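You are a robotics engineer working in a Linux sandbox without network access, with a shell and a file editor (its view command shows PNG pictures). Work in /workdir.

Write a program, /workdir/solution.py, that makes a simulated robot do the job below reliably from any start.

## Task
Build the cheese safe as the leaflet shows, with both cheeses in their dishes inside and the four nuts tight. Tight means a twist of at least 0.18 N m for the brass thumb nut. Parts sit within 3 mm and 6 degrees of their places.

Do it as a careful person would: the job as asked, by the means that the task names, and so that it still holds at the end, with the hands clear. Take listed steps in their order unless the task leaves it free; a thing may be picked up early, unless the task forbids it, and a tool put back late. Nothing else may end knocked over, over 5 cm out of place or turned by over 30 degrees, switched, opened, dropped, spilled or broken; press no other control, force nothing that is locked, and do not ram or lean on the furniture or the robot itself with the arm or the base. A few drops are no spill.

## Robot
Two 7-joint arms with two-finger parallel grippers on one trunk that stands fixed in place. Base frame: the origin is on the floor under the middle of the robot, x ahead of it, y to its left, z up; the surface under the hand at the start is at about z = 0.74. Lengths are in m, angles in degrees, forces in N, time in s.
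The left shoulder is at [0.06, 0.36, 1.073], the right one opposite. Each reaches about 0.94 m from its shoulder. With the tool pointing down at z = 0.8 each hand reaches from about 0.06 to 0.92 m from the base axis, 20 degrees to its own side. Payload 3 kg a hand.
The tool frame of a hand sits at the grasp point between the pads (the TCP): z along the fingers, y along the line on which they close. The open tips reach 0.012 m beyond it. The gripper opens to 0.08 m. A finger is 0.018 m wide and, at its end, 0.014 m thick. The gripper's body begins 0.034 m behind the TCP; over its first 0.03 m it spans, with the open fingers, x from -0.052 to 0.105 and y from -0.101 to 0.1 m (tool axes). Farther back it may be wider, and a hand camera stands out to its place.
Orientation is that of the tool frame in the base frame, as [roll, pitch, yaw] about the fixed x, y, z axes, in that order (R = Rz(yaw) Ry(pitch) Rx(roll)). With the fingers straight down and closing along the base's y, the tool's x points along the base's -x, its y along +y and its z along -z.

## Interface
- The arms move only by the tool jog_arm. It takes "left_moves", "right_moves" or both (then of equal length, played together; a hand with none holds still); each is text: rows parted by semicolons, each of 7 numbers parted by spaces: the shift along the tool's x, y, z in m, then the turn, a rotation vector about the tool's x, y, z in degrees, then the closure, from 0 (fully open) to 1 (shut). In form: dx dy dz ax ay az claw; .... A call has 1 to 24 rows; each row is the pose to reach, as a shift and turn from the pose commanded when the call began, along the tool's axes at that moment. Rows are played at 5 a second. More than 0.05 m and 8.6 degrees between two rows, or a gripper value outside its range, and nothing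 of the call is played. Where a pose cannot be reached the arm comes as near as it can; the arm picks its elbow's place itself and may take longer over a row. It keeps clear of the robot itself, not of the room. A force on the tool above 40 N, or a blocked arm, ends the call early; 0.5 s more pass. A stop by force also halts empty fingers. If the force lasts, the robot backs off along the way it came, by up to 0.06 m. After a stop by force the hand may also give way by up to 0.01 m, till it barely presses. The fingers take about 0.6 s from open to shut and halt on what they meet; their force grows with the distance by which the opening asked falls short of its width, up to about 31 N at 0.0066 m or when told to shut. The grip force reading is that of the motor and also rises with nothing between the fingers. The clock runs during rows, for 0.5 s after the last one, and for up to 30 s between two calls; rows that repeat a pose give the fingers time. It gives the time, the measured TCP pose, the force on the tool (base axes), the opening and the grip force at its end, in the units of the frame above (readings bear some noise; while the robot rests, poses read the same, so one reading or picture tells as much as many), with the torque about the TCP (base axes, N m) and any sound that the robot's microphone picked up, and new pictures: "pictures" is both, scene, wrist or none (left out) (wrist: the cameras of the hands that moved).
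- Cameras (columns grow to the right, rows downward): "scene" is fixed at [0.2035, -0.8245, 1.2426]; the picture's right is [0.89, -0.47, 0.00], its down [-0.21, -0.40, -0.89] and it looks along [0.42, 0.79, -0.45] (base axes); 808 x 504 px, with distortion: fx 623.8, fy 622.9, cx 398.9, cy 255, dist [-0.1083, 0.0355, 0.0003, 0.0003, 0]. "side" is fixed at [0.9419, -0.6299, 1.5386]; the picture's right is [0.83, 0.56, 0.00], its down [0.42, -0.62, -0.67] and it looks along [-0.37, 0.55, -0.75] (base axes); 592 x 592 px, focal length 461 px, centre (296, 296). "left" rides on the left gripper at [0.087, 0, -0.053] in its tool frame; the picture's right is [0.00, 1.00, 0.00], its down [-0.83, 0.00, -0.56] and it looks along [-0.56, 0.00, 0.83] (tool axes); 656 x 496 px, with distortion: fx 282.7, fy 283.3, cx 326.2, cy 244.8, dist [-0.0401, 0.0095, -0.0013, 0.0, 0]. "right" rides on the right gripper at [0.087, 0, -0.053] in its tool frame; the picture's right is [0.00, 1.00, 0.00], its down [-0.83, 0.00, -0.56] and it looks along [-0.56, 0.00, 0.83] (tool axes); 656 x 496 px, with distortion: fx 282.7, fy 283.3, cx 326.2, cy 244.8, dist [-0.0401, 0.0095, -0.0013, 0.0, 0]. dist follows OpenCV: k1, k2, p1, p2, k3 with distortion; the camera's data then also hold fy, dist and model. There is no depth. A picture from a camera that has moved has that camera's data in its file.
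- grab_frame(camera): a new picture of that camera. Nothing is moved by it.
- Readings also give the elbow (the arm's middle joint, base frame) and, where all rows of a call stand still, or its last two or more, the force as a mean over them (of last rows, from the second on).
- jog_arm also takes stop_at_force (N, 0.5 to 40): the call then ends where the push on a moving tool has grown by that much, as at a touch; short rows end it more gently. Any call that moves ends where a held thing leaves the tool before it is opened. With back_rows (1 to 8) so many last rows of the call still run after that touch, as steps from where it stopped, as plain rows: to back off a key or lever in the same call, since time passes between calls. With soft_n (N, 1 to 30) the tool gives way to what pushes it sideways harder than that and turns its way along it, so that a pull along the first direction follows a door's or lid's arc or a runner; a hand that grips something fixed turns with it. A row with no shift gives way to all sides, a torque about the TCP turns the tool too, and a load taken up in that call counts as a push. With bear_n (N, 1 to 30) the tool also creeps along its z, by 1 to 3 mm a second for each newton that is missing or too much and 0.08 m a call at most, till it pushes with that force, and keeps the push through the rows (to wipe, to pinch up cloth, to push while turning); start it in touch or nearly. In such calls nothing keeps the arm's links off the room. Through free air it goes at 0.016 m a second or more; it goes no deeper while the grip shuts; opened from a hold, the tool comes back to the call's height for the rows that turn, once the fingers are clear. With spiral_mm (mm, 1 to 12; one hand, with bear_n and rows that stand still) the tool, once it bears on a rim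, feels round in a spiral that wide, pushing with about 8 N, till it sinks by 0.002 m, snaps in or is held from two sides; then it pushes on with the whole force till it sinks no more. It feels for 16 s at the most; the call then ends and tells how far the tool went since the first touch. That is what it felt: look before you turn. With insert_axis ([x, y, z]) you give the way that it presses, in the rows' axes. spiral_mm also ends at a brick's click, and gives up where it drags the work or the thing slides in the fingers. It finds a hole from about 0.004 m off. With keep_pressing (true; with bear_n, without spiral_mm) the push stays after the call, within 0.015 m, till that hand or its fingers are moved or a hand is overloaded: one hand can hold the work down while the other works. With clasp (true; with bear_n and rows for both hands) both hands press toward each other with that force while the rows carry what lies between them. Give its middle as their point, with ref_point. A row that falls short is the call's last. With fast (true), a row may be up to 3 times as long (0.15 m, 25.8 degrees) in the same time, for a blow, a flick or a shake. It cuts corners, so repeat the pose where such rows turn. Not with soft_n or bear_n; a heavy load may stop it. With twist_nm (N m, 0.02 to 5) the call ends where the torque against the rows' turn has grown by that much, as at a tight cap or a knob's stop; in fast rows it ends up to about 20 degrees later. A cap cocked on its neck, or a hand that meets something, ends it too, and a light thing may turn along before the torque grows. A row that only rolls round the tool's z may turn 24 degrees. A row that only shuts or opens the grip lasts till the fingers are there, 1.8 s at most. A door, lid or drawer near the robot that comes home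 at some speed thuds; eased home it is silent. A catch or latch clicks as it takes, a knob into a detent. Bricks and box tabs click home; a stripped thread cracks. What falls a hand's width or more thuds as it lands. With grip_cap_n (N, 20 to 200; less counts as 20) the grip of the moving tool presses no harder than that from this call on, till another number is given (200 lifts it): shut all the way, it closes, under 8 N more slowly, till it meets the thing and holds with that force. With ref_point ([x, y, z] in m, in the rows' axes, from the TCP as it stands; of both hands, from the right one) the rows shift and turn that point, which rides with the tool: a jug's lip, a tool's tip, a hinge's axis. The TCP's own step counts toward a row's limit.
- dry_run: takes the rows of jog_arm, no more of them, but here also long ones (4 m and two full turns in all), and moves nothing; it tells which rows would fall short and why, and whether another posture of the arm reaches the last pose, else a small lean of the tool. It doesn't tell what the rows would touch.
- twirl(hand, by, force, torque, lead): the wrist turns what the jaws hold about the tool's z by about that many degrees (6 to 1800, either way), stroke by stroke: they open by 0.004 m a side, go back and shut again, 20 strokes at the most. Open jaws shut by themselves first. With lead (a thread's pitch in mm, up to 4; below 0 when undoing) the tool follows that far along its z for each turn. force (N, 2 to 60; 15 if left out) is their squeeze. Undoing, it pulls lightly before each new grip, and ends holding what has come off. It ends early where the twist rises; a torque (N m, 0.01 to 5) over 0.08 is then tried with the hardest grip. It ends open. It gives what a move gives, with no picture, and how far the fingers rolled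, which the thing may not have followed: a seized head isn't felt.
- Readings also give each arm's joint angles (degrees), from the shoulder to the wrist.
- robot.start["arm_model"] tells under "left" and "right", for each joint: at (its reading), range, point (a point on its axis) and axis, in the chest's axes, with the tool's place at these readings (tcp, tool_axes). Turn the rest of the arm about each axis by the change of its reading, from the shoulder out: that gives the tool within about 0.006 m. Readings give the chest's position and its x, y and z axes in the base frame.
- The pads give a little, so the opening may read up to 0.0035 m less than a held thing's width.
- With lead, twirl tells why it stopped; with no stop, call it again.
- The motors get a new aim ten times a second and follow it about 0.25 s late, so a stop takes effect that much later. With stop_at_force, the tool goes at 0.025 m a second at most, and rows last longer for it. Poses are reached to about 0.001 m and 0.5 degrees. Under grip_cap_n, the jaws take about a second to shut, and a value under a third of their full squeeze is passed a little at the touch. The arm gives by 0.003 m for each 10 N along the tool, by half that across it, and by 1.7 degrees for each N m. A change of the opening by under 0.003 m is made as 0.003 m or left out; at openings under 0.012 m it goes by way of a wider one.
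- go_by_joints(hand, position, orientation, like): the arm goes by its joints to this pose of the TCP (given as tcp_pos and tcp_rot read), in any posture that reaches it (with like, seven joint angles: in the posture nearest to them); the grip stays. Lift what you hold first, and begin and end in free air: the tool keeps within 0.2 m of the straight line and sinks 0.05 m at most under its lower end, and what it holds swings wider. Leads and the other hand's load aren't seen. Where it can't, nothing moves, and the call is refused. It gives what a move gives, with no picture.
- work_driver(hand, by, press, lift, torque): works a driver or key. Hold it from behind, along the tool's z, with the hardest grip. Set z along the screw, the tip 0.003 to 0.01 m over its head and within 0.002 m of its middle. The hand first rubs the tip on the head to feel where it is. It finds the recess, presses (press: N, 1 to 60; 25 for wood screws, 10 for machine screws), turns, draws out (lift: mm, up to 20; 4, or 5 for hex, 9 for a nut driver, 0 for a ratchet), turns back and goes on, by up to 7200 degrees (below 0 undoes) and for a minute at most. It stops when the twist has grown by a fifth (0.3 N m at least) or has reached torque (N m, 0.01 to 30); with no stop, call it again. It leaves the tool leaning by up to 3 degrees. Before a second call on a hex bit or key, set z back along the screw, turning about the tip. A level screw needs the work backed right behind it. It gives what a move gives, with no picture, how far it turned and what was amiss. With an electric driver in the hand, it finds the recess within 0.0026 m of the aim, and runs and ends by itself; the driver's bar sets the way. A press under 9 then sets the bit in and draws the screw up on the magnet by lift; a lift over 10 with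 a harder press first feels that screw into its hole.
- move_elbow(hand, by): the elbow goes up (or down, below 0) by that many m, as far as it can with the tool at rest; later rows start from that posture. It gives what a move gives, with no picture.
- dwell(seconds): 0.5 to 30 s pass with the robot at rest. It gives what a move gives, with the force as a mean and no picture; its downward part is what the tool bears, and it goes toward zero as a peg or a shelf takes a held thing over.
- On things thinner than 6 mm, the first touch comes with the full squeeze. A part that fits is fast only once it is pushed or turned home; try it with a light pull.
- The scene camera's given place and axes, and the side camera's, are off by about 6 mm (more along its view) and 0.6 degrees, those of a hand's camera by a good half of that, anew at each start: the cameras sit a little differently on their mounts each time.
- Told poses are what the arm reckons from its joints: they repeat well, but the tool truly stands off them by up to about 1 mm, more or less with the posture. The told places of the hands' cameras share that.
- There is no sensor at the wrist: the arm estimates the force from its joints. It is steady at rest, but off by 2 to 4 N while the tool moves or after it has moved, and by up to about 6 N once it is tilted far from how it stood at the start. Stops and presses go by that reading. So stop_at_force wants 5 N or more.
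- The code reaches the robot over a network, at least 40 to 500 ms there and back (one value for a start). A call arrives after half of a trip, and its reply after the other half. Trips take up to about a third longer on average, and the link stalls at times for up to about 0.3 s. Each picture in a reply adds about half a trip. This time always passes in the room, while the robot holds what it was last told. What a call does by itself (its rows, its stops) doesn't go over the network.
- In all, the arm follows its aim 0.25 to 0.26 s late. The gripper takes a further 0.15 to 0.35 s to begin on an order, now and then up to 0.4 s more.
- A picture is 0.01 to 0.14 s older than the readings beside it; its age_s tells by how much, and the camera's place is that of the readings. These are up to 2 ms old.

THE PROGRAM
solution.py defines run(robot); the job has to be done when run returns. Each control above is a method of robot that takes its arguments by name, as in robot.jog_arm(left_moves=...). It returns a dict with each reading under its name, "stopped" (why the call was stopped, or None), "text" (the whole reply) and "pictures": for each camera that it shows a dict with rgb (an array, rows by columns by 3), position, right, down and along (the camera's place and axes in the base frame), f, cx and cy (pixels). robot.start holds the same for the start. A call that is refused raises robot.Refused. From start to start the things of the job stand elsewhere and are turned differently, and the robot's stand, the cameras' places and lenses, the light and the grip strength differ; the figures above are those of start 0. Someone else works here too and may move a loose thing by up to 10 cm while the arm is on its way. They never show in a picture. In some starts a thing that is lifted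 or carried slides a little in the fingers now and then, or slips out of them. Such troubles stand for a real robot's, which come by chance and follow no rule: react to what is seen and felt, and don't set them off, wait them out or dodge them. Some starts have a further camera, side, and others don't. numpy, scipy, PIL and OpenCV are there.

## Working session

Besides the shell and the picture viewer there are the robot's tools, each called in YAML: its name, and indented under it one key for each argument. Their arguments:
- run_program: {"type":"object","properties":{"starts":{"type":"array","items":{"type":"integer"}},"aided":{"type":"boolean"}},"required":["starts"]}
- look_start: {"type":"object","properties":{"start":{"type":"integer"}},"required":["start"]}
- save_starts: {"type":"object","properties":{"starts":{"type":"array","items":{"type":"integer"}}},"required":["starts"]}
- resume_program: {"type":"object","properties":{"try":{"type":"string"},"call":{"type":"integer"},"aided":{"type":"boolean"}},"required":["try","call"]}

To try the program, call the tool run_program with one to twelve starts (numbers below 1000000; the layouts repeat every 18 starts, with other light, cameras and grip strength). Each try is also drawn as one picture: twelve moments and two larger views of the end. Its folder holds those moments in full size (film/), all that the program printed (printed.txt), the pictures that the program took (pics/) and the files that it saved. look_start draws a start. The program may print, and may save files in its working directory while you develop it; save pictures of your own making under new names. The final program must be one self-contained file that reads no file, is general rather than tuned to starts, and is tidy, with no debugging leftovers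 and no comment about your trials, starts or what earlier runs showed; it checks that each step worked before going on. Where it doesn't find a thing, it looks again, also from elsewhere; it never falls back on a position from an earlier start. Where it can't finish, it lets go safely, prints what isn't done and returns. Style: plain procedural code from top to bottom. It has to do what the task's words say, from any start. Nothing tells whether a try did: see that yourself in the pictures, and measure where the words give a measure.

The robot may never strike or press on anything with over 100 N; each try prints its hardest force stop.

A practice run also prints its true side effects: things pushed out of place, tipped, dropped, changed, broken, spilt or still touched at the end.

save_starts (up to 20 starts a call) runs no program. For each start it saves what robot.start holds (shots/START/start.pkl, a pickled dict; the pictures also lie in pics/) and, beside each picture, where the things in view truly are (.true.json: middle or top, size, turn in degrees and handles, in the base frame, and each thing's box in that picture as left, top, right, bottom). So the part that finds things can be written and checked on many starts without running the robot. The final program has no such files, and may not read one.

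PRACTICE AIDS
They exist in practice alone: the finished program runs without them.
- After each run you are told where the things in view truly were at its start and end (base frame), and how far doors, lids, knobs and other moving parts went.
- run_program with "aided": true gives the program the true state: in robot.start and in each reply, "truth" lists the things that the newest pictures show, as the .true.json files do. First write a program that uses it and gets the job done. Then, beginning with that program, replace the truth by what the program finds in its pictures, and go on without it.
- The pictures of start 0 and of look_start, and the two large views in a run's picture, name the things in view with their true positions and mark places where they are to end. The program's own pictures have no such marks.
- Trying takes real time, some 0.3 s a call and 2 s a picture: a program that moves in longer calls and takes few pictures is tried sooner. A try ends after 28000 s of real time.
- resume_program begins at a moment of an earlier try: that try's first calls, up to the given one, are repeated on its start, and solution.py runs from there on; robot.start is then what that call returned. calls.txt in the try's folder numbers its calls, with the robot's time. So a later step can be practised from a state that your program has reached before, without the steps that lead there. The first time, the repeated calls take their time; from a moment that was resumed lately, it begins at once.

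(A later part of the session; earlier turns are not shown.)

```bash
cd /workdir && cat src/e_search.py src/f_survey.py
```

```text
# ---------------------------------------------------------------- finding things on the table

TOPS = {"base": 0.0, "leaflet": 0.0, "stand": HOLDER_FLOOR + POST_LENGTH, "rack": HOLDER_FLOOR + PANEL_HEIGHT,
        "roof": ROOF_THICK, "cheese": CHEESE_HEIGHT, "nut": NUT_HEIGHT}
LEAST_LIKENESS = {"base": 0.5, "leaflet": 0.35, "stand": 0.4, "rack": 0.4, "roof": 0.6, "cheese": 0.35, "nut": 0.45}
WORKSPACE = ((0.2, -0.75), (1.1, 0.75))
CELL = 0.002


def grid_over(area):
    xs, ys = (np.arange(low, high, CELL) for low, high in zip(*area))
    return np.stack(np.meshgrid(xs, ys, [TABLE], indexing="ij"), -1)[:, :, 0]


def plan_view(view, grid, height, solids=()):
    """The view as it falls on a level plane, and how much it is worth at each place there."""
    points, eye = grid + height * UP, eye_of(view)[:3, 3]
    colours, inside = colours_at(view, points)
    behind = hidden(eye, points[::3, ::3], view["solids"] + list(solids), 0.002)
    behind = ndimage.binary_dilation(behind).repeat(3, 0).repeat(3, 1)[:grid.shape[0], :grid.shape[1]]
    rays = points - eye
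    steep = np.maximum(0, -unit(rays)[..., 2] - 0.3)
    return colours, (inside & ~behind) * steep / np.maximum(np.linalg.norm(rays, axis=-1), 0.3)


def blend(views, grid, height, measure, solids=()):
    """The mean over the views of some measure of their plan views."""
    total, worth = 0.0, 0.05
    for view in views:
        colours, weight = plan_view(view, grid, height, solids)
        total, worth = total + measure(colours) * weight, worth + weight
    return (total / worth).astype(np.float32)


def stencil(size, angle=0.0):
    """Coordinates of the cells around a place, along axes turned by the angle."""
    x, y = np.meshgrid(*[np.arange(-round(size / CELL), round(size / CELL) + 1) * CELL] * 2, indexing="ij")
    cos, sin = np.cos(np.radians(angle)), np.sin(np.radians(angle))
    return cos * x + sin * y, cos * y - sin * x


def correlate(picture, weights):
    return cv2.filter2D(picture.astype(np.float32), -1, weights.astype(np.float32), borderType=cv2.BORDER_CONSTANT)


def stand_out(picture, inside, around):
    return correlate(picture, inside / inside.sum() - around / around.sum())


def roundness(colours, radius):
    """How much of a circle of this radius shows around each place."""
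    logs = np.log(colours + 10)
    dx, dy = (cv2.Sobel(logs, cv2.CV_32F, *order) / 8 for order in ((0, 1), (1, 0)))
    power = (dx * dx + dy * dy).sum(2) + 0.03 ** 2
    x, y = stencil(radius + 2 * CELL)
    band = np.exp(-0.5 * ((np.hypot(x, y) - radius) / (0.6 * CELL)) ** 2)
    doubled = 2 * np.arctan2(y, x)
    return (correlate((dx * dx - dy * dy).sum(2) / power, band * np.cos(doubled))
            + correlate(2 * (dx * dy).sum(2) / power, band * np.sin(doubled))) / band.sum()


def nut_likeness(colours):
    radius = np.hypot(*stencil(NUT_RADIUS))
    hole = -stand_out(np.log(colours.sum(2) + 30), radius < 0.003, (radius > 0.006) & (radius < 0.011))
    return roundness(colours, NUT_RADIUS) * (0.6 + np.clip(hole, 0, 0.6)) * (1 - greenness(colours))


def cheese_likeness(colours):
    radius = np.hypot(*stencil(CHEESE_RADIUS))
    inside = (radius < 0.018) / (radius < 0.018).sum()
    yellow = (paleness(colours) < 0.3) & (colours[..., 1] > 0.72 * colours[..., 0])
    return roundness(colours, CHEESE_RADIUS - 0.001) * correlate(yellow, inside)


def pattern(kind, angle):
    """The cells that the thing covers when seen from above, and those around it."""
    u, v = stencil(0.27 if kind == "leaflet" else 0.17, angle)
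    along, across = np.abs(u), np.abs(v)
    square = np.maximum(along, across)
    if kind == "base":
        dish = np.hypot(along - DISH_RADIUS, across)
        return dish < DISH_RADIUS - 0.002, (dish > DISH_RADIUS + 0.004) & (square < 0.08)
    if kind == "stand":
        post = np.maximum(np.abs(np.abs(along - POST_PITCH) - POST_PITCH / 2), across)
        return post < POST_HALF, (post > POST_HALF + 0.004) & (post < POST_PITCH / 2)
    if kind == "rack":
        across = np.minimum(across, np.abs(across - PANEL_PITCH))
        return ((along < PANEL_HALF) & (across < 0.003),
                (along < PANEL_HALF + 0.02) & (across < 0.022) & ((across > 0.009) | (along > PANEL_HALF + 0.003)))
    if kind == "leaflet":
        return ((along < LEAFLET_HALF) & (v > 0) & (v < 0.03),
                (along < LEAFLET_HALF + 0.05) & (v > -0.015) & (v < np.where(along > LEAFLET_HALF + 0.005, 0.03, -0.003)))
    return square < ROOF_HALF, (square > ROOF_HALF + 0.004) & (square < ROOF_HALF + 0.016)


def likeness(kind, views, grid, solids):
    """Maps of how well the thing matches at each place, one for each turn of it that is tried."""
    if kind in ("nut", "cheese"):
        return [(0, blend(views, grid, TOPS[kind], nut_likeness if kind == "nut" else cheese_likeness, solids))]
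    if kind == "leaflet":
        paper, wood = (blend(views, grid, 0.0, measure, solids) for measure in (paleness, woodness))
        patterns = ((angle, *pattern(kind, angle)) for angle in range(0, 360, 4))
        return ((angle, correlate(paper, inside / inside.sum()) * correlate(wood, around / around.sum()))
                for angle, inside, around in patterns)
    if kind == "base":
        picture = blend(views, grid, DISH_RIM, lambda colours: paleness(colours) * (1 - greenness(colours)))
    elif kind == "stand":
        picture = np.min([blend(views, grid, TOPS[kind] - drop, greenness) for drop in (0.002, 0.04, 0.08)], 0)
    else:
        picture = blend(views, grid, TOPS[kind] - 0.002, greenness)
    angles = range(0, 90 if kind == "roof" else 180, 6 if kind == "base" else 2)
    return ((angle, stand_out(picture, *pattern(kind, angle))) for angle in angles)


def search(kind, views, count, area=WORKSPACE, solids=()):
    """The places most like the thing, outside the given boxes, the best first."""
    grid = grid_over(area)
    scores, angles = np.zeros(grid.shape[:2]), np.zeros(grid.shape[:2])
    for angle, score in likeness(kind, views, grid, solids):
        angles[score > scores] = angle
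        scores = np.maximum(scores, score)
    scores[floor_distance(solids, grid) < 0.005] = 0
    places = []
    while len(places) < count and scores.max() > LEAST_LIKENESS[kind]:
        best = np.unravel_index(np.argmax(scores), scores.shape)
        places.append(pose_of(grid[best] + TOPS[kind] * UP, angles[best]))
        scores[floor_distance(body(kind, places[-1]), grid) < 0.02] = 0
    return places


def scan_near(views, shape, pose, span, step, solids):
    """The best match within the span of the pose, and within two steps of its turn."""
    turns = [pose @ pose_of((0, 0, 0), turn) for turn in np.unique(step * np.arange(-2, 3))]
    shifts = np.array([(x, y, 0) for x, y in itertools.product(np.linspace(-span, span, 17), repeat=2)])
    return scan(views, shape, turns, shifts, solids)


def scan_wide(views, shape, pose, solids):
    """A rough match within a hand's length of the pose."""
    turns = [pose @ pose_of((0, 0, 0), turn) for turn in range(-20, 21, 4)]
    shifts = np.array([(x, y, 0) for x, y in itertools.product(np.linspace(-0.12, 0.12, 49), repeat=2)])
    return scan(views, lambda eye: shape(eye)[::2], turns, shifts, solids, 3)


def standing(kind, views, pose, solids=(), span=0.008):
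    """Fits a part that stands at its height within the span of the pose given."""
    step = {"nut": 0, "cheese": 0, "post": 3}.get(kind, 1)
    pose = scan_near(views, OUTLINES[kind], pose, span, step, solids)
    return fit(views, OUTLINES[kind], pose, (0.002, 0.002, 0.001 * (kind == "roof"), 0, 0, step), (3, 2, 1.5), solids)


def handle_along_x(views, roof):
    """The roof's pose, turned so that x runs along its handle."""
    bar = np.array([[(x, 0, HANDLE_HEIGHT) for x in np.linspace(-0.025, 0.025, 11)]])
    turns = [roof, roof @ pose_of((0, 0, 0), 90)]
    return min(turns, key=lambda turn: sum((greenness(colours) * inside).sum() for colours, inside in
                                           (colours_at(view, apply(turn, bar)) for view in views)))


def grooves_along_xy(view, post):
    """The post's pose, turned so that its grooves face x and y, and how clearly they show."""
    def patch(x, y):
        spots = np.array([[(x + dx, y + dy, 0) for dx in (-0.001, 0, 0.001) for dy in (-0.001, 0, 0.001)]])
        return np.log(colours_at(view, apply(post, spots))[0][0] + 10)

    paint = np.median(np.vstack([patch(x, y) for x in (-0.009, 0.009) for y in (-0.009, 0.009)]), 0)
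    odd = [np.abs(patch(x, y) - paint).mean() for x, y in ((0.009, 0), (0, 0.009), (-0.009, 0), (0, -0.009))]
    along_x, along_y = odd[0] - odd[2], odd[1] - odd[3]
    yaw = np.degrees(np.arctan2(np.sign(along_y), np.sign(along_x))) - 45
    return post @ pose_of((0, 0, 0), yaw), min(abs(along_x), abs(along_y))


def board_beside(views, panels):
    """The back board stands in the rack's last slot, at one end of the row of gauze panels."""
    ends = [panel @ pose_of((0, y, 0)) for panel, y in ((panels[0], -PANEL_PITCH), (panels[-1], PANEL_PITCH))]
    solids = [solid for panel in panels for solid in body("panel", panel)]
    return max(ends, key=lambda end: standing("board", views, end, solids, 0.002)[1])


def find_table(views, solids=()):
    """Maps how far each place lies inside the table's edge, and notes how far the table goes to each side."""
    grid = grid_over(WORKSPACE)
    top = (blend(views, grid, 0.0, woodness) > 0.4) | (floor_distance(solids, grid) < 0.03)
    top = ndimage.binary_fill_holes(ndimage.binary_opening(ndimage.binary_closing(top, iterations=4), iterations=8))
    now["margin"] = ndimage.distance_transform_edt(top) * CELL
    across = grid[0, top.mean(0) > 0.2, 1]
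    now["ends"] = {hand: np.max(across * SIDE[hand], initial=NEAREST_END) for hand in HANDS}


def margin_at(points):
    cells = ((np.asarray(points)[..., :2] - WORKSPACE[0]) / CELL).round().astype(int)
    cells = np.clip(cells, 0, np.array(now["margin"].shape) - 1)
    return now["margin"][cells[..., 0], cells[..., 1]]


# ---------------------------------------------------------------- the first look around

# Places from which both hands look at the table: x, y on their own side, height over the table, yaw, tilt.
LOOKOUTS = ((0.74, 0.3, 0.38, 0, -15), (0.42, 0.36, 0.41, 0, -20), (0.6, 0.22, 0.36, -50, -10),
            (0.72, 0.36, 0.33, -110, -10), (0.45, 0.3, 0.34, 40, -10))


def parts(kind=None, done=None):
    return [part for part in now["parts"] if kind in (None, part["kind"]) and done in (None, part["done"])]


def bodies(group):
    return [solid for part in group for solid in body(part["kind"], part["pose"])]


def obstacles(but=None):
    """The boxes of everything on the table but the part given."""
    return now["fixtures"] + body("base", now["base"]) + bodies(part for part in parts() if part is not but)


def look_around(index):
    x, y, height, yaw, tilt = LOOKOUTS[index]
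    for hand in HANDS:
        if tool(hand)[1, 3] * SIDE[hand] < 0.1:
            rest(hand)
    goals = {hand: tool_pose((x, y * SIDE[hand], TABLE + height), yaw * SIDE[hand], tilt) for hand in HANDS}
    move_both({hand: within_reach(hand, off_the_walls(goal)) for hand, goal in goals.items()}, settle=1)
    return [look(hand) for hand in HANDS]


def balance_colours(views):
    grid = grid_over(((0.4, -0.45), (0.85, 0.45)))[::4, ::4]
    for hand in HANDS:
        own = [view for view in views if view["name"] == hand]
        colours = np.vstack([colours[weight > 0] for colours, weight in (plan_view(view, grid, 0.0) for view in own)])
        now["balance"][hand] = (WOOD / np.median((colours + 1) / (colours[:, :1] + 1), 0)).astype(np.float32)
        for view in own:
            view["rgb"] *= now["balance"][hand]


def find_base(views):
    fits = [standing("base", views, pose, span=0.01) for pose in search("base", views, 3)]
    return max(fits, key=lambda result: result[1])[0] if fits else None


def look_at_base(hand):
    """Views of the base with the hand turned and shifted in several ways."""
    views, centre = [], now["base"][:3, 3]
    rest(OTHER[hand])
    for turn, aside, height in ((40, 0, 0.215), (-40, 0.08, 0.27), (-40, -0.08, 0.3), (-120, 0, 0.215)):
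        goal = tool_pose(centre + height * UP, bearing(hand, centre) + turn * SIDE[hand]) @ pose_of((0, aside, 0))
        goal, level = within_reach(hand, goal, 0.03), 0 if views else TRAVEL_HEIGHT
        move(hand, raised(tool(hand), level), raised(goal, level), goal, settle=1)
        views.append(look(hand))
    return views


def calibrate(hand, views):
    """Finds from these views of the base where the hand's camera really sits. Returns whether that worked."""
    mount = now["mount"][hand]
    pose, share = fit(views, base_outline, now["base"], (0.01, 0.01, 0, 0, 0, 3), (12, 8, 5, 4, 3, 2, 1.5), calibrate=True)
    if share > 0.72:
        now["base"] = pose
    else:
        now["mount"][hand] = mount
    return share > 0.72


def find_parts(views):
    """Lists the kit's parts and what else stands in the way. Returns whether all of the kit was found."""
    now["parts"], now["fixtures"] = [], []
    beside = now["base"][1, 3]
    for leaflet in search("leaflet", views, 1, ((0.2, beside - 0.45), (1.15, beside + 0.45)), obstacles()):
        now["fixtures"] += body("leaflet", leaflet)
    for thing, count in (("roof", 1), ("stand", 1), ("rack", 1), ("cheese", 2), ("nut", 4)):
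        solids = obstacles()
        poses = search(thing, views, count, solids=solids)
        if len(poses) < count:
            print("Not found yet:", thing)
            return False
        kind = {"stand": "post", "rack": "panel"}.get(thing, thing)
        if thing == "stand":
            now["fixtures"] += body("stand", poses[0])
            poses = [poses[0] @ pose_of((step * POST_PITCH, 0, 0)) for step in (-1.5, -0.5, 0.5, 1.5)]
        if thing == "rack":
            poses = [poses[0] @ pose_of((0, step * PANEL_PITCH, 0)) for step in (-1, 0, 1)]
        poses = [standing(kind, views, pose, solids)[0] for pose in poses]
        if thing == "roof":
            poses = [handle_along_x(views, poses[0])]
        now["parts"] += [{"kind": kind, "pose": pose, "done": False} for pose in poses]
        if thing == "rack":
            board = board_beside(views, poses)
            now["parts"].append({"kind": "board", "pose": board, "done": False})
            now["fixtures"] += body("rack", shifted(poses[1], (board - poses[1])[:3, 3] / 4))
    find_table(views, obstacles())
    for hand, end in now["ends"].items():
        now["fixtures"].append((pose_of((0.6, (end + 0.22) * SIDE[hand], TABLE)), np.array([0.8, 0.2, 1.0])))
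    return True


def survey(start):
    """Finds the base, calibrates both hand cameras on it and finds the parts. Looks from more places if need be."""
    views = [view_of(hand, start["pictures"][hand]) for hand in HANDS]
    move_both({hand: within_reach(hand, off_the_walls(raised(tool(hand), TABLE + 0.33))) for hand in HANDS})
    views += look_around(0) + look_around(1)
    balance_colours(views)
    find_table(views)
    now["base"], waiting = find_base(views), list(HANDS)
    for index in range(2, len(LOOKOUTS) + 1):
        while waiting and now["base"] is not None:
            views += look_at_base(waiting[0])
            if not calibrate(waiting[0], views[-4:]):
                break
            waiting.pop(0)
        if not waiting and find_parts(views):
            return True
        if index < len(LOOKOUTS):
            views += look_around(index)
            now["base"] = find_base(views[-3:]) if waiting else now["base"]
    return False
```

```bash
cd /workdir && cat src/g_plan.py src/z_run.py
```

```text
# ---------------------------------------------------------------- choosing how to hold a part

# For each kind: how far under its top the TCP goes, the turn after which the part looks the same, and how far it
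# has to go straight up to come free.
GRIP_DEPTH = {"cheese": 0.014, "post": 0.005, "panel": 0.008, "board": 0.008, "roof": -0.017, "nut": 0.001}
SYMMETRY = {"cheese": 15, "post": 360, "panel": 180, "board": 180, "roof": 180, "nut": 15}
LIFT = {"cheese": 0.05, "post": 0.13, "panel": 0.11, "board": 0.11, "roof": 0.05, "nut": 0.05}
FLAT = ("panel", "board")
TILTS = (0, 12, -12, 21, -21, 28, -28, 35, -35, 42, -42)
# The slots of the rack have this much play.
LEANS = (0, 3, -3, 6, -6, 9, -9)
AWKWARD, HOPELESS = 3, 20


def grips(kind):
    """The ways to hold a part, each with the tool's pose in the part's frame and the width between the pads."""
    if kind in ("cheese", "nut"):
        widths = {yaw: 2 * HALVES[kind][0] for yaw in range(0, 360, 15)}
    elif kind == "post":
        widths = {yaw: 2 * POST_HALF for yaw in range(0, 360, 90)}
    elif kind == "roof":
        widths = {0: HANDLE_THICK, 180: HANDLE_THICK, 90: 2 * HANDLE_HALF, 270: 2 * HANDLE_HALF}
    else:
        widths = {0: PANEL_THICK, 180: PANEL_THICK}
    ways = []
    for yaw, tilt, offset in itertools.product(widths, TILTS, (0, -0.03, -0.055) if kind in FLAT else (0,)):
        height = 0.002 * (tilt != 0) - GRIP_DEPTH[kind]
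        ways.append({"yaw": yaw, "tilt": tilt, "offset": offset, "width": widths[yaw],
                     "opening": min(OPEN, widths[yaw] + (0.016 if kind == "post" else 0.025)),
                     "cost": (0.5 + abs(tilt) / 20) * (tilt != 0) + 30 * abs(offset) + 1.0 * (widths[yaw] > 0.06),
                     "pose": pose_of((0, 0, 0), yaw) @ tool_pose((offset, 0, height), 0, tilt)})
    return ways


def pose_costs(hand, poses, openings, solids, lift):
    """How awkward each pose is; infinite where the arm can't be there and lift from there, or would touch something."""
    other_arm = box(pose_of(rest_pose(OTHER[hand])[:3, 3]), (-0.4, -0.125, -0.15), (0.08, 0.125, 0.4))
    clear = clearances(hand, poses, openings, solids + [other_arm])
    spare = np.array([min(spare_reach(hand, pose), spare_reach(hand, shifted(pose, lift * UP))) for pose in poses])
    turn = np.abs([wrist_turn(hand, pose) for pose in poses])
    across = np.array([max(0.0, -pose[1, 3] * SIDE[hand]) for pose in poses])
    straight = np.array([forearm_at(hand, pose)[1] @ pose[:3, 2] for pose in poses])
    costs = ((np.clip(1 - clear / 0.025, 0, 1) ** 2).sum(1) + (turn / 120) ** 4 + np.clip(1 - spare / 0.03, 0, 1) ** 2
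             + 4 * across + 20 * np.maximum(0, straight - 0.92))
    return np.where((clear.min(1) > 0.002) & (spare > 0.005) & (turn < 150) & (across < 0.25), costs, np.inf)


def grips_at(hand, kind, poses, solids):
    """The grips that the hand can use on a part at any of the poses: cost, pose, grip."""
    pairs = list(itertools.product(poses, grips(kind)))
    costs = pose_costs(hand, [pose @ grip["pose"] for pose, grip in pairs], [grip["opening"] for _, grip in pairs],
                       solids, LIFT[kind])
    return [(cost + grip["cost"] + (lean_of(pose) / 3) ** 2, pose, grip)
            for cost, (pose, grip) in zip(costs, pairs) if np.isfinite(cost)]


def best_grips(hand, kind, poses, solids):
    """The cheapest of these for each distinct way to hold the part."""
    ways = sorted(grips_at(hand, kind, poses, solids), key=lambda way: -way[0])
    return {(way[2]["yaw"] % SYMMETRY[kind], way[2]["tilt"], way[2]["offset"]): way for way in ways}


def plan_for(part, targets, hands=HANDS):
    """The best hand and grip to carry the part to one of the targets, or None."""
    kind, plans = part["kind"], []
    solids = obstacles(part)
    leaning = [part["pose"] @ nudge(np.radians([0, 0, 0, lean, 0, 0])) for lean in (LEANS if kind in FLAT else (0,))]
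    for hand in hands:
        picks = best_grips(hand, kind, leaning, solids)
        puts = best_grips(hand, kind, targets, solids) if picks and targets else {}
        for key in picks.keys() & puts.keys():
            (pick_cost, pose, grip), (put_cost, target, turned) = picks[key], puts[key]
            plans.append({"cost": pick_cost + put_cost, "hand": hand, "grip": grip, "held": inverse(grip["pose"]),
                          "pick": inverse(part["pose"]) @ pose @ grip["pose"],
                          "target": target @ pose_of((0, 0, 0), turned["yaw"] - grip["yaw"])})
    return min(plans, key=lambda plan: plan["cost"], default=None)


def seats(kind):
    """Where the parts of a kind belong, in the base's frame."""
    quarters = [pose_of((0, 0, 0), 90 * quarter) for quarter in range(4)]
    if kind == "cheese":
        return [pose_of((sign * DISH_RADIUS, 0, DISH_FLOOR + CHEESE_HEIGHT)) for sign in (1, -1)]
    if kind == "post":
        return [turn @ pose_of((-ROD_OFFSET, -ROD_OFFSET, PLATE_TOP + POST_LENGTH)) for turn in quarters]
    if kind == "roof":
        return [pose_of((0, 0, ROOF_TOP))]
    if kind == "nut":
        return [pose_of(corner + (ROOF_TOP + NUT_HEIGHT + NUT_THREAD) * UP) for corner in CORNERS]
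    return [turn @ pose_of((0, ROD_OFFSET, SILL_TOP + PANEL_HEIGHT)) for turn in quarters[::2 if kind == "board" else 1]]


def free_seats(kind):
    taken = [part["pose"] for part in parts(done=True) if HALVES[part["kind"]] == HALVES[kind]]
    return [now["base"] @ seat for seat in seats(kind) if all(gap(now["base"] @ seat, pose) > 0.02 for pose in taken)]


# ---------------------------------------------------------------- choosing places on the table

def footprint(half):
    """Points that cover a square."""
    steps = np.linspace(-half, half, 2 * int(half / 0.02) + 3)
    return np.array([(x, y, 0) for x, y in itertools.product(steps, steps)])


def swept(shift):
    """The boxes that the base fills as it slides by this much."""
    shares = np.linspace(0, 1, int(np.linalg.norm(shift) / 0.02) + 2)
    return [body("safe", shifted(now["base"], share * shift))[0] for share in shares]


def in_the_way(shift):
    """The parts on the table that the base would brush as it slides by this much."""
    path, brushed = swept(shift), []
    for part in parts("cheese", False) + parts("roof", False) + parts("nut", False):
        points = apply(part["pose"], footprint(HALVES[part["kind"]][0]))
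        if floor_distance(path, points).min() < min(0.008, floor_distance(path[:1], points).min() - 0.001):
            brushed.append(part)
    return brushed


def ways_to_take(part):
    """The costs of taking the part once the racks are empty, with the middles and radii of the arm's balls."""
    ways = []
    for hand in HANDS:
        for cost, pose, grip in grips_at(hand, part["kind"], [part["pose"]], now["fixtures"]):
            ways.append((cost, *arm_balls(hand, pose @ grip["pose"], grip["opening"])))
    return [np.array(values) for values in zip(*ways)]


def trouble_beside(base, ways):
    """The least cost among these ways that the finished safe leaves open."""
    if not ways:
        return HOPELESS
    costs, middles, radii = ways
    clear = (box_distance(body("safe", base)[0], middles) - radii).min(1)
    return min(HOPELESS, np.where(clear > 0.008, costs, np.inf).min())


def best_shift():
    """How to slide the base so that both hands reach its rods and the parts around it, at the least trouble."""
    plate = apply(now["base"], footprint(PLATE_HALF))
    least = min(0.015, floor_distance(now["fixtures"], plate).min() - 0.001)
    late = [(part, ways_to_take(part)) for part in parts("roof", False) + parts("nut", False)]
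    best_cost, best = np.inf, np.zeros(3)
    for shift in 0.02 * np.array(list(itertools.product(range(-15, 6), range(-15, 16), [0]))):
        base = shifted(now["base"], shift)
        rods = apply(base, CORNERS)
        spans = np.array([np.linalg.norm((rods - now["shoulder"][hand])[:, :2], axis=1) for hand in HANDS])
        room = min([0.14] + [box_distance(solid, rods + 0.2 * UP).min() for solid in now["fixtures"]])
        cost = (8 * np.linalg.norm(shift) + 1.5 * shift.any() + 100 * max(0.0, spans.max() - 0.765)
                + 100 * max(0.0, 0.36 - spans.min()) + 200 * (0.14 - room))
        path = plate + np.linspace(0, 1, 16)[:, None, None] * shift
        if cost > best_cost or shift.any() and (floor_distance(now["fixtures"], path).min() < least
                                                or margin_at(path[-1]).min() < 0.03):
            continue
        brushed = in_the_way(shift)
        cost += sum(10 if part["kind"] == "roof" else 2 for part in brushed)
        cost += sum(0.5 if any(part is other for other in brushed) else 0.5 * trouble_beside(base, ways)
                    for part, ways in late)
        if cost < best_cost:
            best_cost, best = cost, shift
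    return best


def free_spots(part, keep_clear=()):
    """Some places on the table, near the part, from which it will be easy to take."""
    kind = part["kind"]
    size = np.hypot(*HALVES[kind])
    grid = grid_over(WORKSPACE)[::10, ::10].reshape(-1, 3)
    solids = obstacles(part) + body("safe", now["base"]) + list(keep_clear)
    tall = [(frame, half) for frame, half in solids if frame[2, 3] + half[2] > TABLE + 0.05]
    spans = np.min([np.linalg.norm((grid - now["shoulder"][hand])[:, :2], axis=1) for hand in HANDS], 0)
    costs = (np.linalg.norm((grid - part["pose"][:3, 3])[:, :2], axis=1) + 5 * np.maximum(0, np.abs(spans - 0.54) - 0.16)
             + 5 * np.maximum(0, 0.13 - floor_distance(tall, grid)) + 5 * np.maximum(0, 0.1 - margin_at(grid)))
    costs[(floor_distance(solids, grid) < size + 0.035) | (margin_at(grid) < size + 0.02)] = np.inf
    spots = []
    while len(spots) < 5 and np.isfinite(costs.min()):
        spot = grid[np.argmin(costs)]
        spots.append(pose_of(spot + HEIGHTS[kind] * UP, yaw_of(part["pose"])))
        costs[np.linalg.norm(grid - spot, axis=1) < 0.06] = np.inf
    return spots


# ---------------------------------------------------------------- the job

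STEPS = {"cheese": "cheeses", "post": "corner posts", "board": "back board", "panel": "gauze panels", "roof": "roof",
         "nut": "thumb nuts"}


def begin(robot):
    start = robot.start
    now.update(robot=robot, reply=start, opening={hand: OPEN for hand in HANDS}, parts=[], fixtures=[], hindered=set())
    now["ends"] = {hand: NEAREST_END for hand in HANDS}
    now["balance"] = {hand: np.ones(3, np.float32) for hand in HANDS}
    now["shoulder"] = {hand: np.add(start["arm_model"][hand]["point"][0], start["chest position"]) for hand in HANDS}
    now["mount"] = {hand: inverse(tool(hand)) @ camera_pose(start["pictures"][hand]) for hand in HANDS}


def build():
    """Follows the leaflet's steps. Returns what is left undone."""
    for kind in STEPS:
        for part in parts(kind, False):
            if not fit_part(part):
                return [name for kind, name in STEPS.items() if parts(kind, False)]
            if kind == "nut":
                tighten(part)
    loose = [nut for nut in parts("nut") if not any(tighten(nut) for _ in range(3))]
    return ["tightening %d of the thumb nuts" % len(loose)] if loose else []


def run(robot):
    begin(robot)
    if survey(robot.start):
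        arrange()
        undone = build()
    else:
        undone = list(STEPS.values())
    for hand in HANDS:
        rest(hand)
    print("Not done: " + ", ".join(undone) if undone else "The cheese safe is built.")
```

```bash
cd /workdir && cat src/h_handle.py
```

```text
# ---------------------------------------------------------------- keeping track of the safe

def safe_outline(eye):
    """The base and the posts on it."""
    outlines = [base_outline(eye)]
    for part in parts("post", True):
        seat = inverse(now["base"]) @ part["pose"]
        outlines.append(placed(seat, post_outline(apply(inverse(seat), eye))))
    return np.vstack(outlines)


def move_safe(motion):
    for part in parts(done=True):
        part["pose"] = motion @ part["pose"]
    now["base"] = motion @ now["base"]


def cores(group):
    """The parts' boxes, shrunk so that they don't hide their own outlines."""
    return [(frame, half - 0.0025) for frame, half in bodies(group)]


def find_safe(view, solids=()):
    """Measures the safe, first where it was last seen and then further around. Returns whether it was found."""
    roofs = parts("roof", True)
    shape, before = (roof_outline, roofs[0]["pose"]) if roofs else (safe_outline, now["base"])
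    level = pose_of((*before[:2, 3], TABLE + ROOF_TOP * len(roofs)), yaw_of(before))
    for wide in (False, True):
        guess = scan_wide([view], shape, level, solids) if wide else level
        motion = guess @ inverse(level)
        hiding = [(motion @ frame, half) for frame, half in cores(parts("nut" if roofs else None, True))] + list(solids)
        pose, share = fit([view], shape, scan_near([view], shape, guess, 0.008, 1, hiding),
                          (0.002, 0.002, 0.001, 0, 0, 1), (3, 2, 1.5), hiding)
        if share > 0.5:
            move_safe(pose @ inverse(before))
            if roofs:
                now["base"] = fit([view], tips_outline, now["base"], (0.0007, 0.0007, 0, 0, 0, 0.3), (3, 2, 1.5), hiding)[0]
            return True
    return False


def over_safe(hand, goal, height):
    """The tool at this height, turned as at the goal, where its camera sees all of the safe."""
    pose = raised(goal, height)
    eye, aim = apply(pose, now["mount"][hand][:3, 3]), pose[:3, :3] @ (-0.38, 0, 0.92)
    seen = eye + aim * (TABLE + 0.06 - eye[2]) / aim[2]
    return within_reach(hand, shifted(pose, (now["base"][:3, 3] - seen) * (1, 1, 0)))


def inspect(hand, pose):
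    """Measures the safe with the empty hand over it, turned as at the pose. Returns the view, or None."""
    now["opening"][hand] = OPEN
    for height in (0.27, 0.36):
        before = now["base"]
        goal = over_safe(hand, tool_pose(pose[:3, 3], heading(pose)), TABLE + height)
        if gap(tool(hand), before) < 0.15:
            move(hand, within_reach(hand, raised(tool(hand), TABLE + 0.21), 0.003), goal, settle=1)
        else:
            travel(hand, goal)
        view = look(hand)
        if find_safe(view) and (height > 0.3 or gap(now["base"], before) < 0.03):
            return view
    return None


# ---------------------------------------------------------------- taking a part

HOVER = 0.05
TOUCH = 8.0


def descent(start, goal, contacts=()):
    """Poses straight down to the goal, close together around the heights over it at which a touch may come."""
    path, height = [], start[2, 3] - goal[2, 3]
    while height > 0 or not path:
        slow = any(-0.006 < height - contact < 0.008 for contact in contacts)
        height = max(0.0, height - (0.002 if slow else 0.005))
        path.append(shifted(goal, height * UP))
    return path


def lower(hand, goal, contacts=()):
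    return gap(tool(hand), goal) < 0.01 and play({hand: descent(tool(hand), goal, contacts)}, stop_at_force=TOUCH)


def holding(hand, across):
    return abs(width(hand) - across + 0.001) < 0.003


def still_holding(plan):
    play({plan["hand"]: [tool(plan["hand"])] * 3})
    return holding(plan["hand"], plan["grip"]["width"])


def let_go(hand, opening):
    set_fingers(hand, opening)
    move(hand, within_reach(hand, shifted(tool(hand), 0.03 * UP), 0.003), stride=0.015)


def look_over(hand, centre):
    """Three views of a place, from all around it."""
    views, now["opening"][hand] = [], OPEN
    for turn in (0, 115, -115):
        pose = tool_pose((*centre[:2], TRAVEL_HEIGHT), bearing(hand, centre) + (turn - 45) * SIDE[hand])
        travel(hand, within_reach(hand, off_the_walls(pose @ pose_of((0.03, 0, 0))), 0.02))
        views.append(look(hand))
    return views


def find_again(part, hand):
    """Looks for a part that has left its place, first from over that place and then from the lookouts."""
    kind, centre, views = part["kind"], part["pose"][:3, 3], []
    now["opening"][hand] = OPEN
    for turn in (0, -80):
        goal = tool_pose((*centre[:2], TABLE + 0.32), bearing(hand, centre) + turn * SIDE[hand])
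        travel(hand, within_reach(hand, goal))
        views.append(look(hand))
    area = centre[:2] - 0.32, centre[:2] + 0.32
    for index in range(2):
        for pose in search(kind, views, 2, area, obstacles(part)) if kind in TOPS else ():
            pose, share = standing(kind, views, pose, obstacles(part))
            if share > 0.5:
                part["pose"] = handle_along_x(views, pose) if kind == "roof" else pose
                return True
        views, area = views + look_around(index), WORKSPACE
    return False


def viewpoint(hand, part, pick):
    """Where the hand stops to look before it takes the part. A panel shows best from a little aside."""
    aside = pick[:3, 1] * np.sign(pick[:3, 1] @ (now["shoulder"][hand] - pick[:3, 3]))
    return within_reach(hand, shifted(pick, HOVER * UP + 0.025 * aside * (part["kind"] in FLAT)), 0.003)


def grasp(part, plan):
    """From the viewpoint, takes hold of the part and draws it up. Returns whether it came along."""
    kind, hand, grip, goal = part["kind"], plan["hand"], plan["grip"], part["pose"] @ plan["pick"]
    now["opening"][hand] = grip["opening"]
    if move(hand, shifted(goal, 0.025 * UP), settle=2) and lower(hand, goal):
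        set_fingers(hand, 0.0, grip_cap_n=20 if kind == "cheese" else 200)
        if (holding(hand, grip["width"]) and move(hand, shifted(goal, 0.03 * UP), stride=0.01)
                and move(hand, shifted(goal, LIFT[kind] * UP))):
            return True
    let_go(hand, grip["opening"])
    return False


def take(part, targets):
    """Picks the part up for one of the targets. Returns the plan for it, or None."""
    kind, now["hindered"] = part["kind"], set()
    for _ in range(8):
        plan = plan_for(part, targets, [hand for hand in HANDS if hand not in now["hindered"]])
        if plan is None:
            return None
        hand, before = plan["hand"], part["pose"]
        now["opening"][hand] = OPEN
        if not travel(hand, viewpoint(hand, part, before @ plan["pick"])):
            continue
        view = look(hand)
        pose, share = standing(kind, [view], before, obstacles(part), 0.003 if kind == "board" else 0.008)
        if share < (0.35 if kind == "board" else 0.5):
            if not find_again(part, hand):
                return None
            continue
        part["pose"] = grooves_along_xy(view, pose)[0] if kind == "post" else pose
        if abs(wrap(yaw_of(part["pose"]) - yaw_of(before))) < 20 and grasp(part, plan):
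            return plan
    return None


# ---------------------------------------------------------------- putting a part down

# The heights at which the parts first meet the safe as they come down.
ENTRY = {"cheese": DISH_RIM, "post": ROD_TOP, "panel": PLATE_TOP + POST_LENGTH, "board": PLATE_TOP + POST_LENGTH,
         "roof": ROD_TOP, "nut": ROD_TOP}


def load_of(kind, held):
    """Points around the held part's underside, in the tool's frame."""
    return apply(held, footprint(0.02) / 0.02 * (*HALVES[kind], 0) - HEIGHTS[kind] * UP)


def in_hand(view, kind, held):
    """The pose of the held part in the tool's frame. It may have slid between the pads."""
    def outline(eye):
        return placed(held, OUTLINES[kind](apply(inverse(held), eye)))

    turn = 0 if kind in ("nut", "cheese") else 0.5
    pose, share = fit([view], outline, view["tool"], (0.002, 0.0005, 0.002, turn, 2, turn), (8, 4, 2, 1.5))
    return inverse(view["tool"]) @ pose @ held


def set_down(part, plan, goal):
    """Carries the held part till the tool is at the goal, and lets go. Returns False if it was lost on the way."""
    kind, hand = part["kind"], plan["hand"]
    arrived = travel(hand, within_reach(hand, shifted(goal, LIFT[kind] * UP), 0.003), load_of(kind, plan["held"]))
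    if arrived or still_holding(plan):
        arrived = move(hand, shifted(goal, (LIFT[kind] - 0.02) * UP), settle=1)
        lower(hand, shifted(goal, -0.001 * UP), (0.002,))
    part["pose"] = (goal if arrived else tool(hand)) @ inverse(plan["pick"])
    let_go(hand, plan["grip"]["opening"])
    return arrived


def corner_first(seat, held, entry):
    """Tool poses that bring one lower corner of a panel into its groove, then swing the other one in."""
    end = np.sign(held[0, 0])
    corner = pose_of((end * PANEL_HALF, 0, -PANEL_HEIGHT))
    steps = ((-0.003, 0.012, 4), (-0.003, -0.006, 4), (0.002, -0.006, 4), (0.002, -0.008, 0), (0, -0.02, 0))
    return [seat @ corner @ nudge((end * out, 0, entry + height, 0, end * np.radians(pitch), 0))
            @ inverse(corner) @ inverse(held) for out, height, pitch in steps]


def insert(kind, hand, seat, held, feel):
    """Lowers the held part into its seat. With feel, the hand searches around where the part comes down on a rim."""
    goal, entry = seat @ inverse(held), TABLE + ENTRY[kind] + HEIGHTS[kind] - seat[2, 3]
    way = corner_first(seat, held, entry) if kind in FLAT else [shifted(goal, (entry + 0.012) * UP)]
    if not move(hand, raised(way[0], tool(hand)[2, 3]), way[0], settle=1):
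        return False
    if way[1:] and not move(hand, *way[1:], stride=0.002, stop_at_force=TOUCH):
        return False
    for _ in range(3):
        lower(hand, shifted(goal, -0.001 * UP), (entry, 0.004))
        if tool(hand)[2, 3] - goal[2, 3] < 0.003:
            return True
        if not feel or gap(tool(hand), seat @ inverse(held)) > 0.005:
            break
        play({hand: [tool(hand)] * 2}, bear_n=8, spiral_mm=4, insert_axis=(-tool(hand)[2, :3]).tolist())
        goal = shifted(goal, (tool(hand) - goal)[:3, 3] * (1, 1, 0))
    return False


def put(part, plan, seat):
    """Brings the held part to a seat, given in the base's frame. Returns whether it went in."""
    kind, hand = part["kind"], plan["hand"]
    rise = max(ROD_TOP, ROOF_TOP + HANDLE_HEIGHT * (kind == "nut")) + HEIGHTS[kind] - seat[2, 3] + 0.025
    for attempt in range(1 if kind in FLAT else 3):
        above = shifted(now["base"] @ seat @ inverse(plan["held"]), rise * UP)
        watch = above if kind == "roof" else over_safe(hand, above, TABLE + 0.26 * (kind == "nut"))
        if attempt:
            arrived = move(hand, raised(tool(hand), above[2, 3]), stride=0.01) and move(hand, watch, settle=1)
        else:
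            arrived = travel(hand, watch, load_of(kind, plan["held"]))
        if arrived:
            view = look(hand)
            plan["held"] = in_hand(view, kind, plan["held"])
            if ((kind == "roof" or find_safe(view, body(kind, tool(hand) @ plan["held"])))
                    and insert(kind, hand, now["base"] @ seat, plan["held"], attempt > 0 and kind != "cheese")
                    and holding(hand, plan["grip"]["width"])):
                return True
        if not still_holding(plan):
            return False
    move(hand, raised(tool(hand), above[2, 3]), stride=0.01)
    return False


def sits(part, hand):
    """Looks whether the part is where its seat is. If so, it counts as done."""
    kind, seat = part["kind"], inverse(now["base"]) @ part["pose"]
    part["done"] = True
    view = inspect(hand, tool(hand))
    turn = 0 if kind in ("cheese", "nut") else 2
    if view is not None:
        doubt = (0.002 * (kind not in FLAT), 0.002, 0.002, 0, 0, turn)
        pose, share = fit([view], OUTLINES[kind], now["base"] @ seat, doubt, (6, 3, 2, 1.5), cores(parts(done=True)))
    part["done"] = view is not None and share > 0.3 and distance(pose, now["base"] @ seat) < 0.004
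    return part["done"]


def fit_part(part):
    """Takes a part to a free seat. Returns whether it sits there."""
    kind = part["kind"]
    for _ in range(4):
        if kind == "roof":
            inspect(min(HANDS, key=lambda hand: gap(rest_pose(hand), part["pose"])), tool_pose(UP, 0))
        base = now["base"]
        plan = take(part, free_seats(kind))
        if plan is None:
            return False
        hand, seat, origin = plan["hand"], inverse(base) @ plan["target"], part["pose"] @ plan["pick"]
        if put(part, plan, seat):
            let_go(hand, plan["grip"]["opening"])
            part["pose"] = now["base"] @ seat
            if sits(part, hand):
                return True
        elif not holding(hand, plan["grip"]["width"]):
            part["pose"] = tool(hand) @ plan["held"]
        elif set_down(part, plan, origin):
            continue
        if not find_again(part, hand):
            return False
    return False


# ---------------------------------------------------------------- making room

def set_aside(part, keep_clear=()):
    """Moves a part to a free place on the table. Returns whether it got there."""
    for _ in range(3):
        plan = take(part, free_spots(part, keep_clear))
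        if plan is None:
            return False
        if set_down(part, plan, plan["target"] @ inverse(plan["held"])):
            return True
        if not find_again(part, plan["hand"]):
            return False
    return False


def slide_base(place):
    """Slides the base toward the place by the rims of its dishes, where these meet."""
    pinches = [tool_pose((0, 0, DISH_FLOOR + 0.0135 + 0.002 * (tilt != 0)), yaw, tilt)
               for yaw in (90, 270) for tilt in TILTS[:5]]
    options = []
    for hand in HANDS:
        poses = [now["base"] @ pinch for pinch in pinches]
        costs = (pose_costs(hand, poses, [0.03] * len(poses), obstacles(), 0.1) + [lean_of(pose) / 5 for pose in poses]
                 + pose_costs(hand, [place @ pinch for pinch in pinches], [0.03] * len(poses),
                              now["fixtures"] + bodies(parts()), 0.1))
        options += [(cost, hand, pinch) for cost, pinch in zip(costs, pinches)]
    cost, hand, pinch = min(options, key=lambda option: option[0])
    if not np.isfinite(cost) or inspect(hand, now["base"] @ pinch) is None:
        return
    goal = now["base"] @ pinch
    now["opening"][hand] = 0.03
    if move(hand, within_reach(hand, raised(goal, TABLE + 0.2)), shifted(goal, 0.025 * UP), settle=1) and lower(hand, goal):
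        set_fingers(hand, 0.0, grip_cap_n=200)
        if holding(hand, 0.01):
            move(hand, shifted(goal, (place - now["base"])[:3, 3] * (1, 1, 0)), stride=0.01, stop_at_force=25)
            move_safe(pose_of((tool(hand) - goal)[:3, 3] * (1, 1, 0)))
    let_go(hand, 0.03)
    inspect(hand, tool(hand))


def arrange():
    """Brings the base within easy reach of both hands, and moves parts that are in its way or would be shut in."""
    place = shifted(now["base"], best_shift())
    for _ in range(4):
        shift = (place - now["base"])[:3, 3]
        if gap(place, now["base"]) > 0.012 and all(set_aside(part, swept(shift)) for part in in_the_way(shift)):
            slide_base(place)
    for part in parts("roof") + parts("nut"):
        if trouble_beside(now["base"], ways_to_take(part)) > AWKWARD:
            set_aside(part)


# ---------------------------------------------------------------- tightening a nut

TWIST = 0.3


def tighten(nut):
    """Screws down a nut that sits on its rod. Returns whether it is down and tight."""
    corner = CORNERS[np.argmin(np.linalg.norm(apply(now["base"], CORNERS) - nut["pose"][:3, 3], axis=1))]
    top = nut["pose"][:3, 3] - GRIP_DEPTH["nut"] * UP
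    poses = {hand: tool_pose(top, bearing(hand, top) - 45 * SIDE[hand]) for hand in HANDS}
    hand = min(HANDS, key=lambda hand: 3 * gap(tool(hand), nut["pose"]) + pose_costs(hand, [poses[hand]], [0.045], [], 0.05))
    if gap(tool(hand), now["base"]) > 0.15 and inspect(hand, poses[hand]) is None:
        return False
    goal = shifted(poses[hand], (apply(now["base"], corner) - top) * (1, 1, 0))
    now["opening"][hand], tight = 0.045, False
    if move(hand, shifted(goal, 0.04 * UP), shifted(goal, 0.02 * UP), settle=1) and lower(hand, goal):
        for _ in range(5):
            now["reply"] = now["robot"].twirl(hand=hand, by=1800, lead=1000 * NUT_PITCH, torque=TWIST, force=30)
            tight = "twist" in (now["reply"]["stopped"] or "")
            if now["reply"]["stopped"] or tool(hand)[2, 3] < TABLE + ROOF_TOP + 0.0125:
                break
    let_go(hand, 0.045)
    view = inspect(hand, tool(hand))
    if view is None:
        return False
    down = now["base"] @ pose_of(corner + (ROOF_TOP + NUT_HEIGHT) * UP)
    pose, share = fit([view], nut_outline, scan([view], nut_outline, [down], np.arange(-2, 12)[:, None] * 0.001 * UP),
                      (0.0007, 0.0007, 0.002, 0, 0, 0), (3, 2, 1.5))
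    nut["pose"] = shifted(down, (pose - down)[2, 3] * UP)
    return tight and share > 0.4 and (pose - down)[2, 3] < 0.002
```

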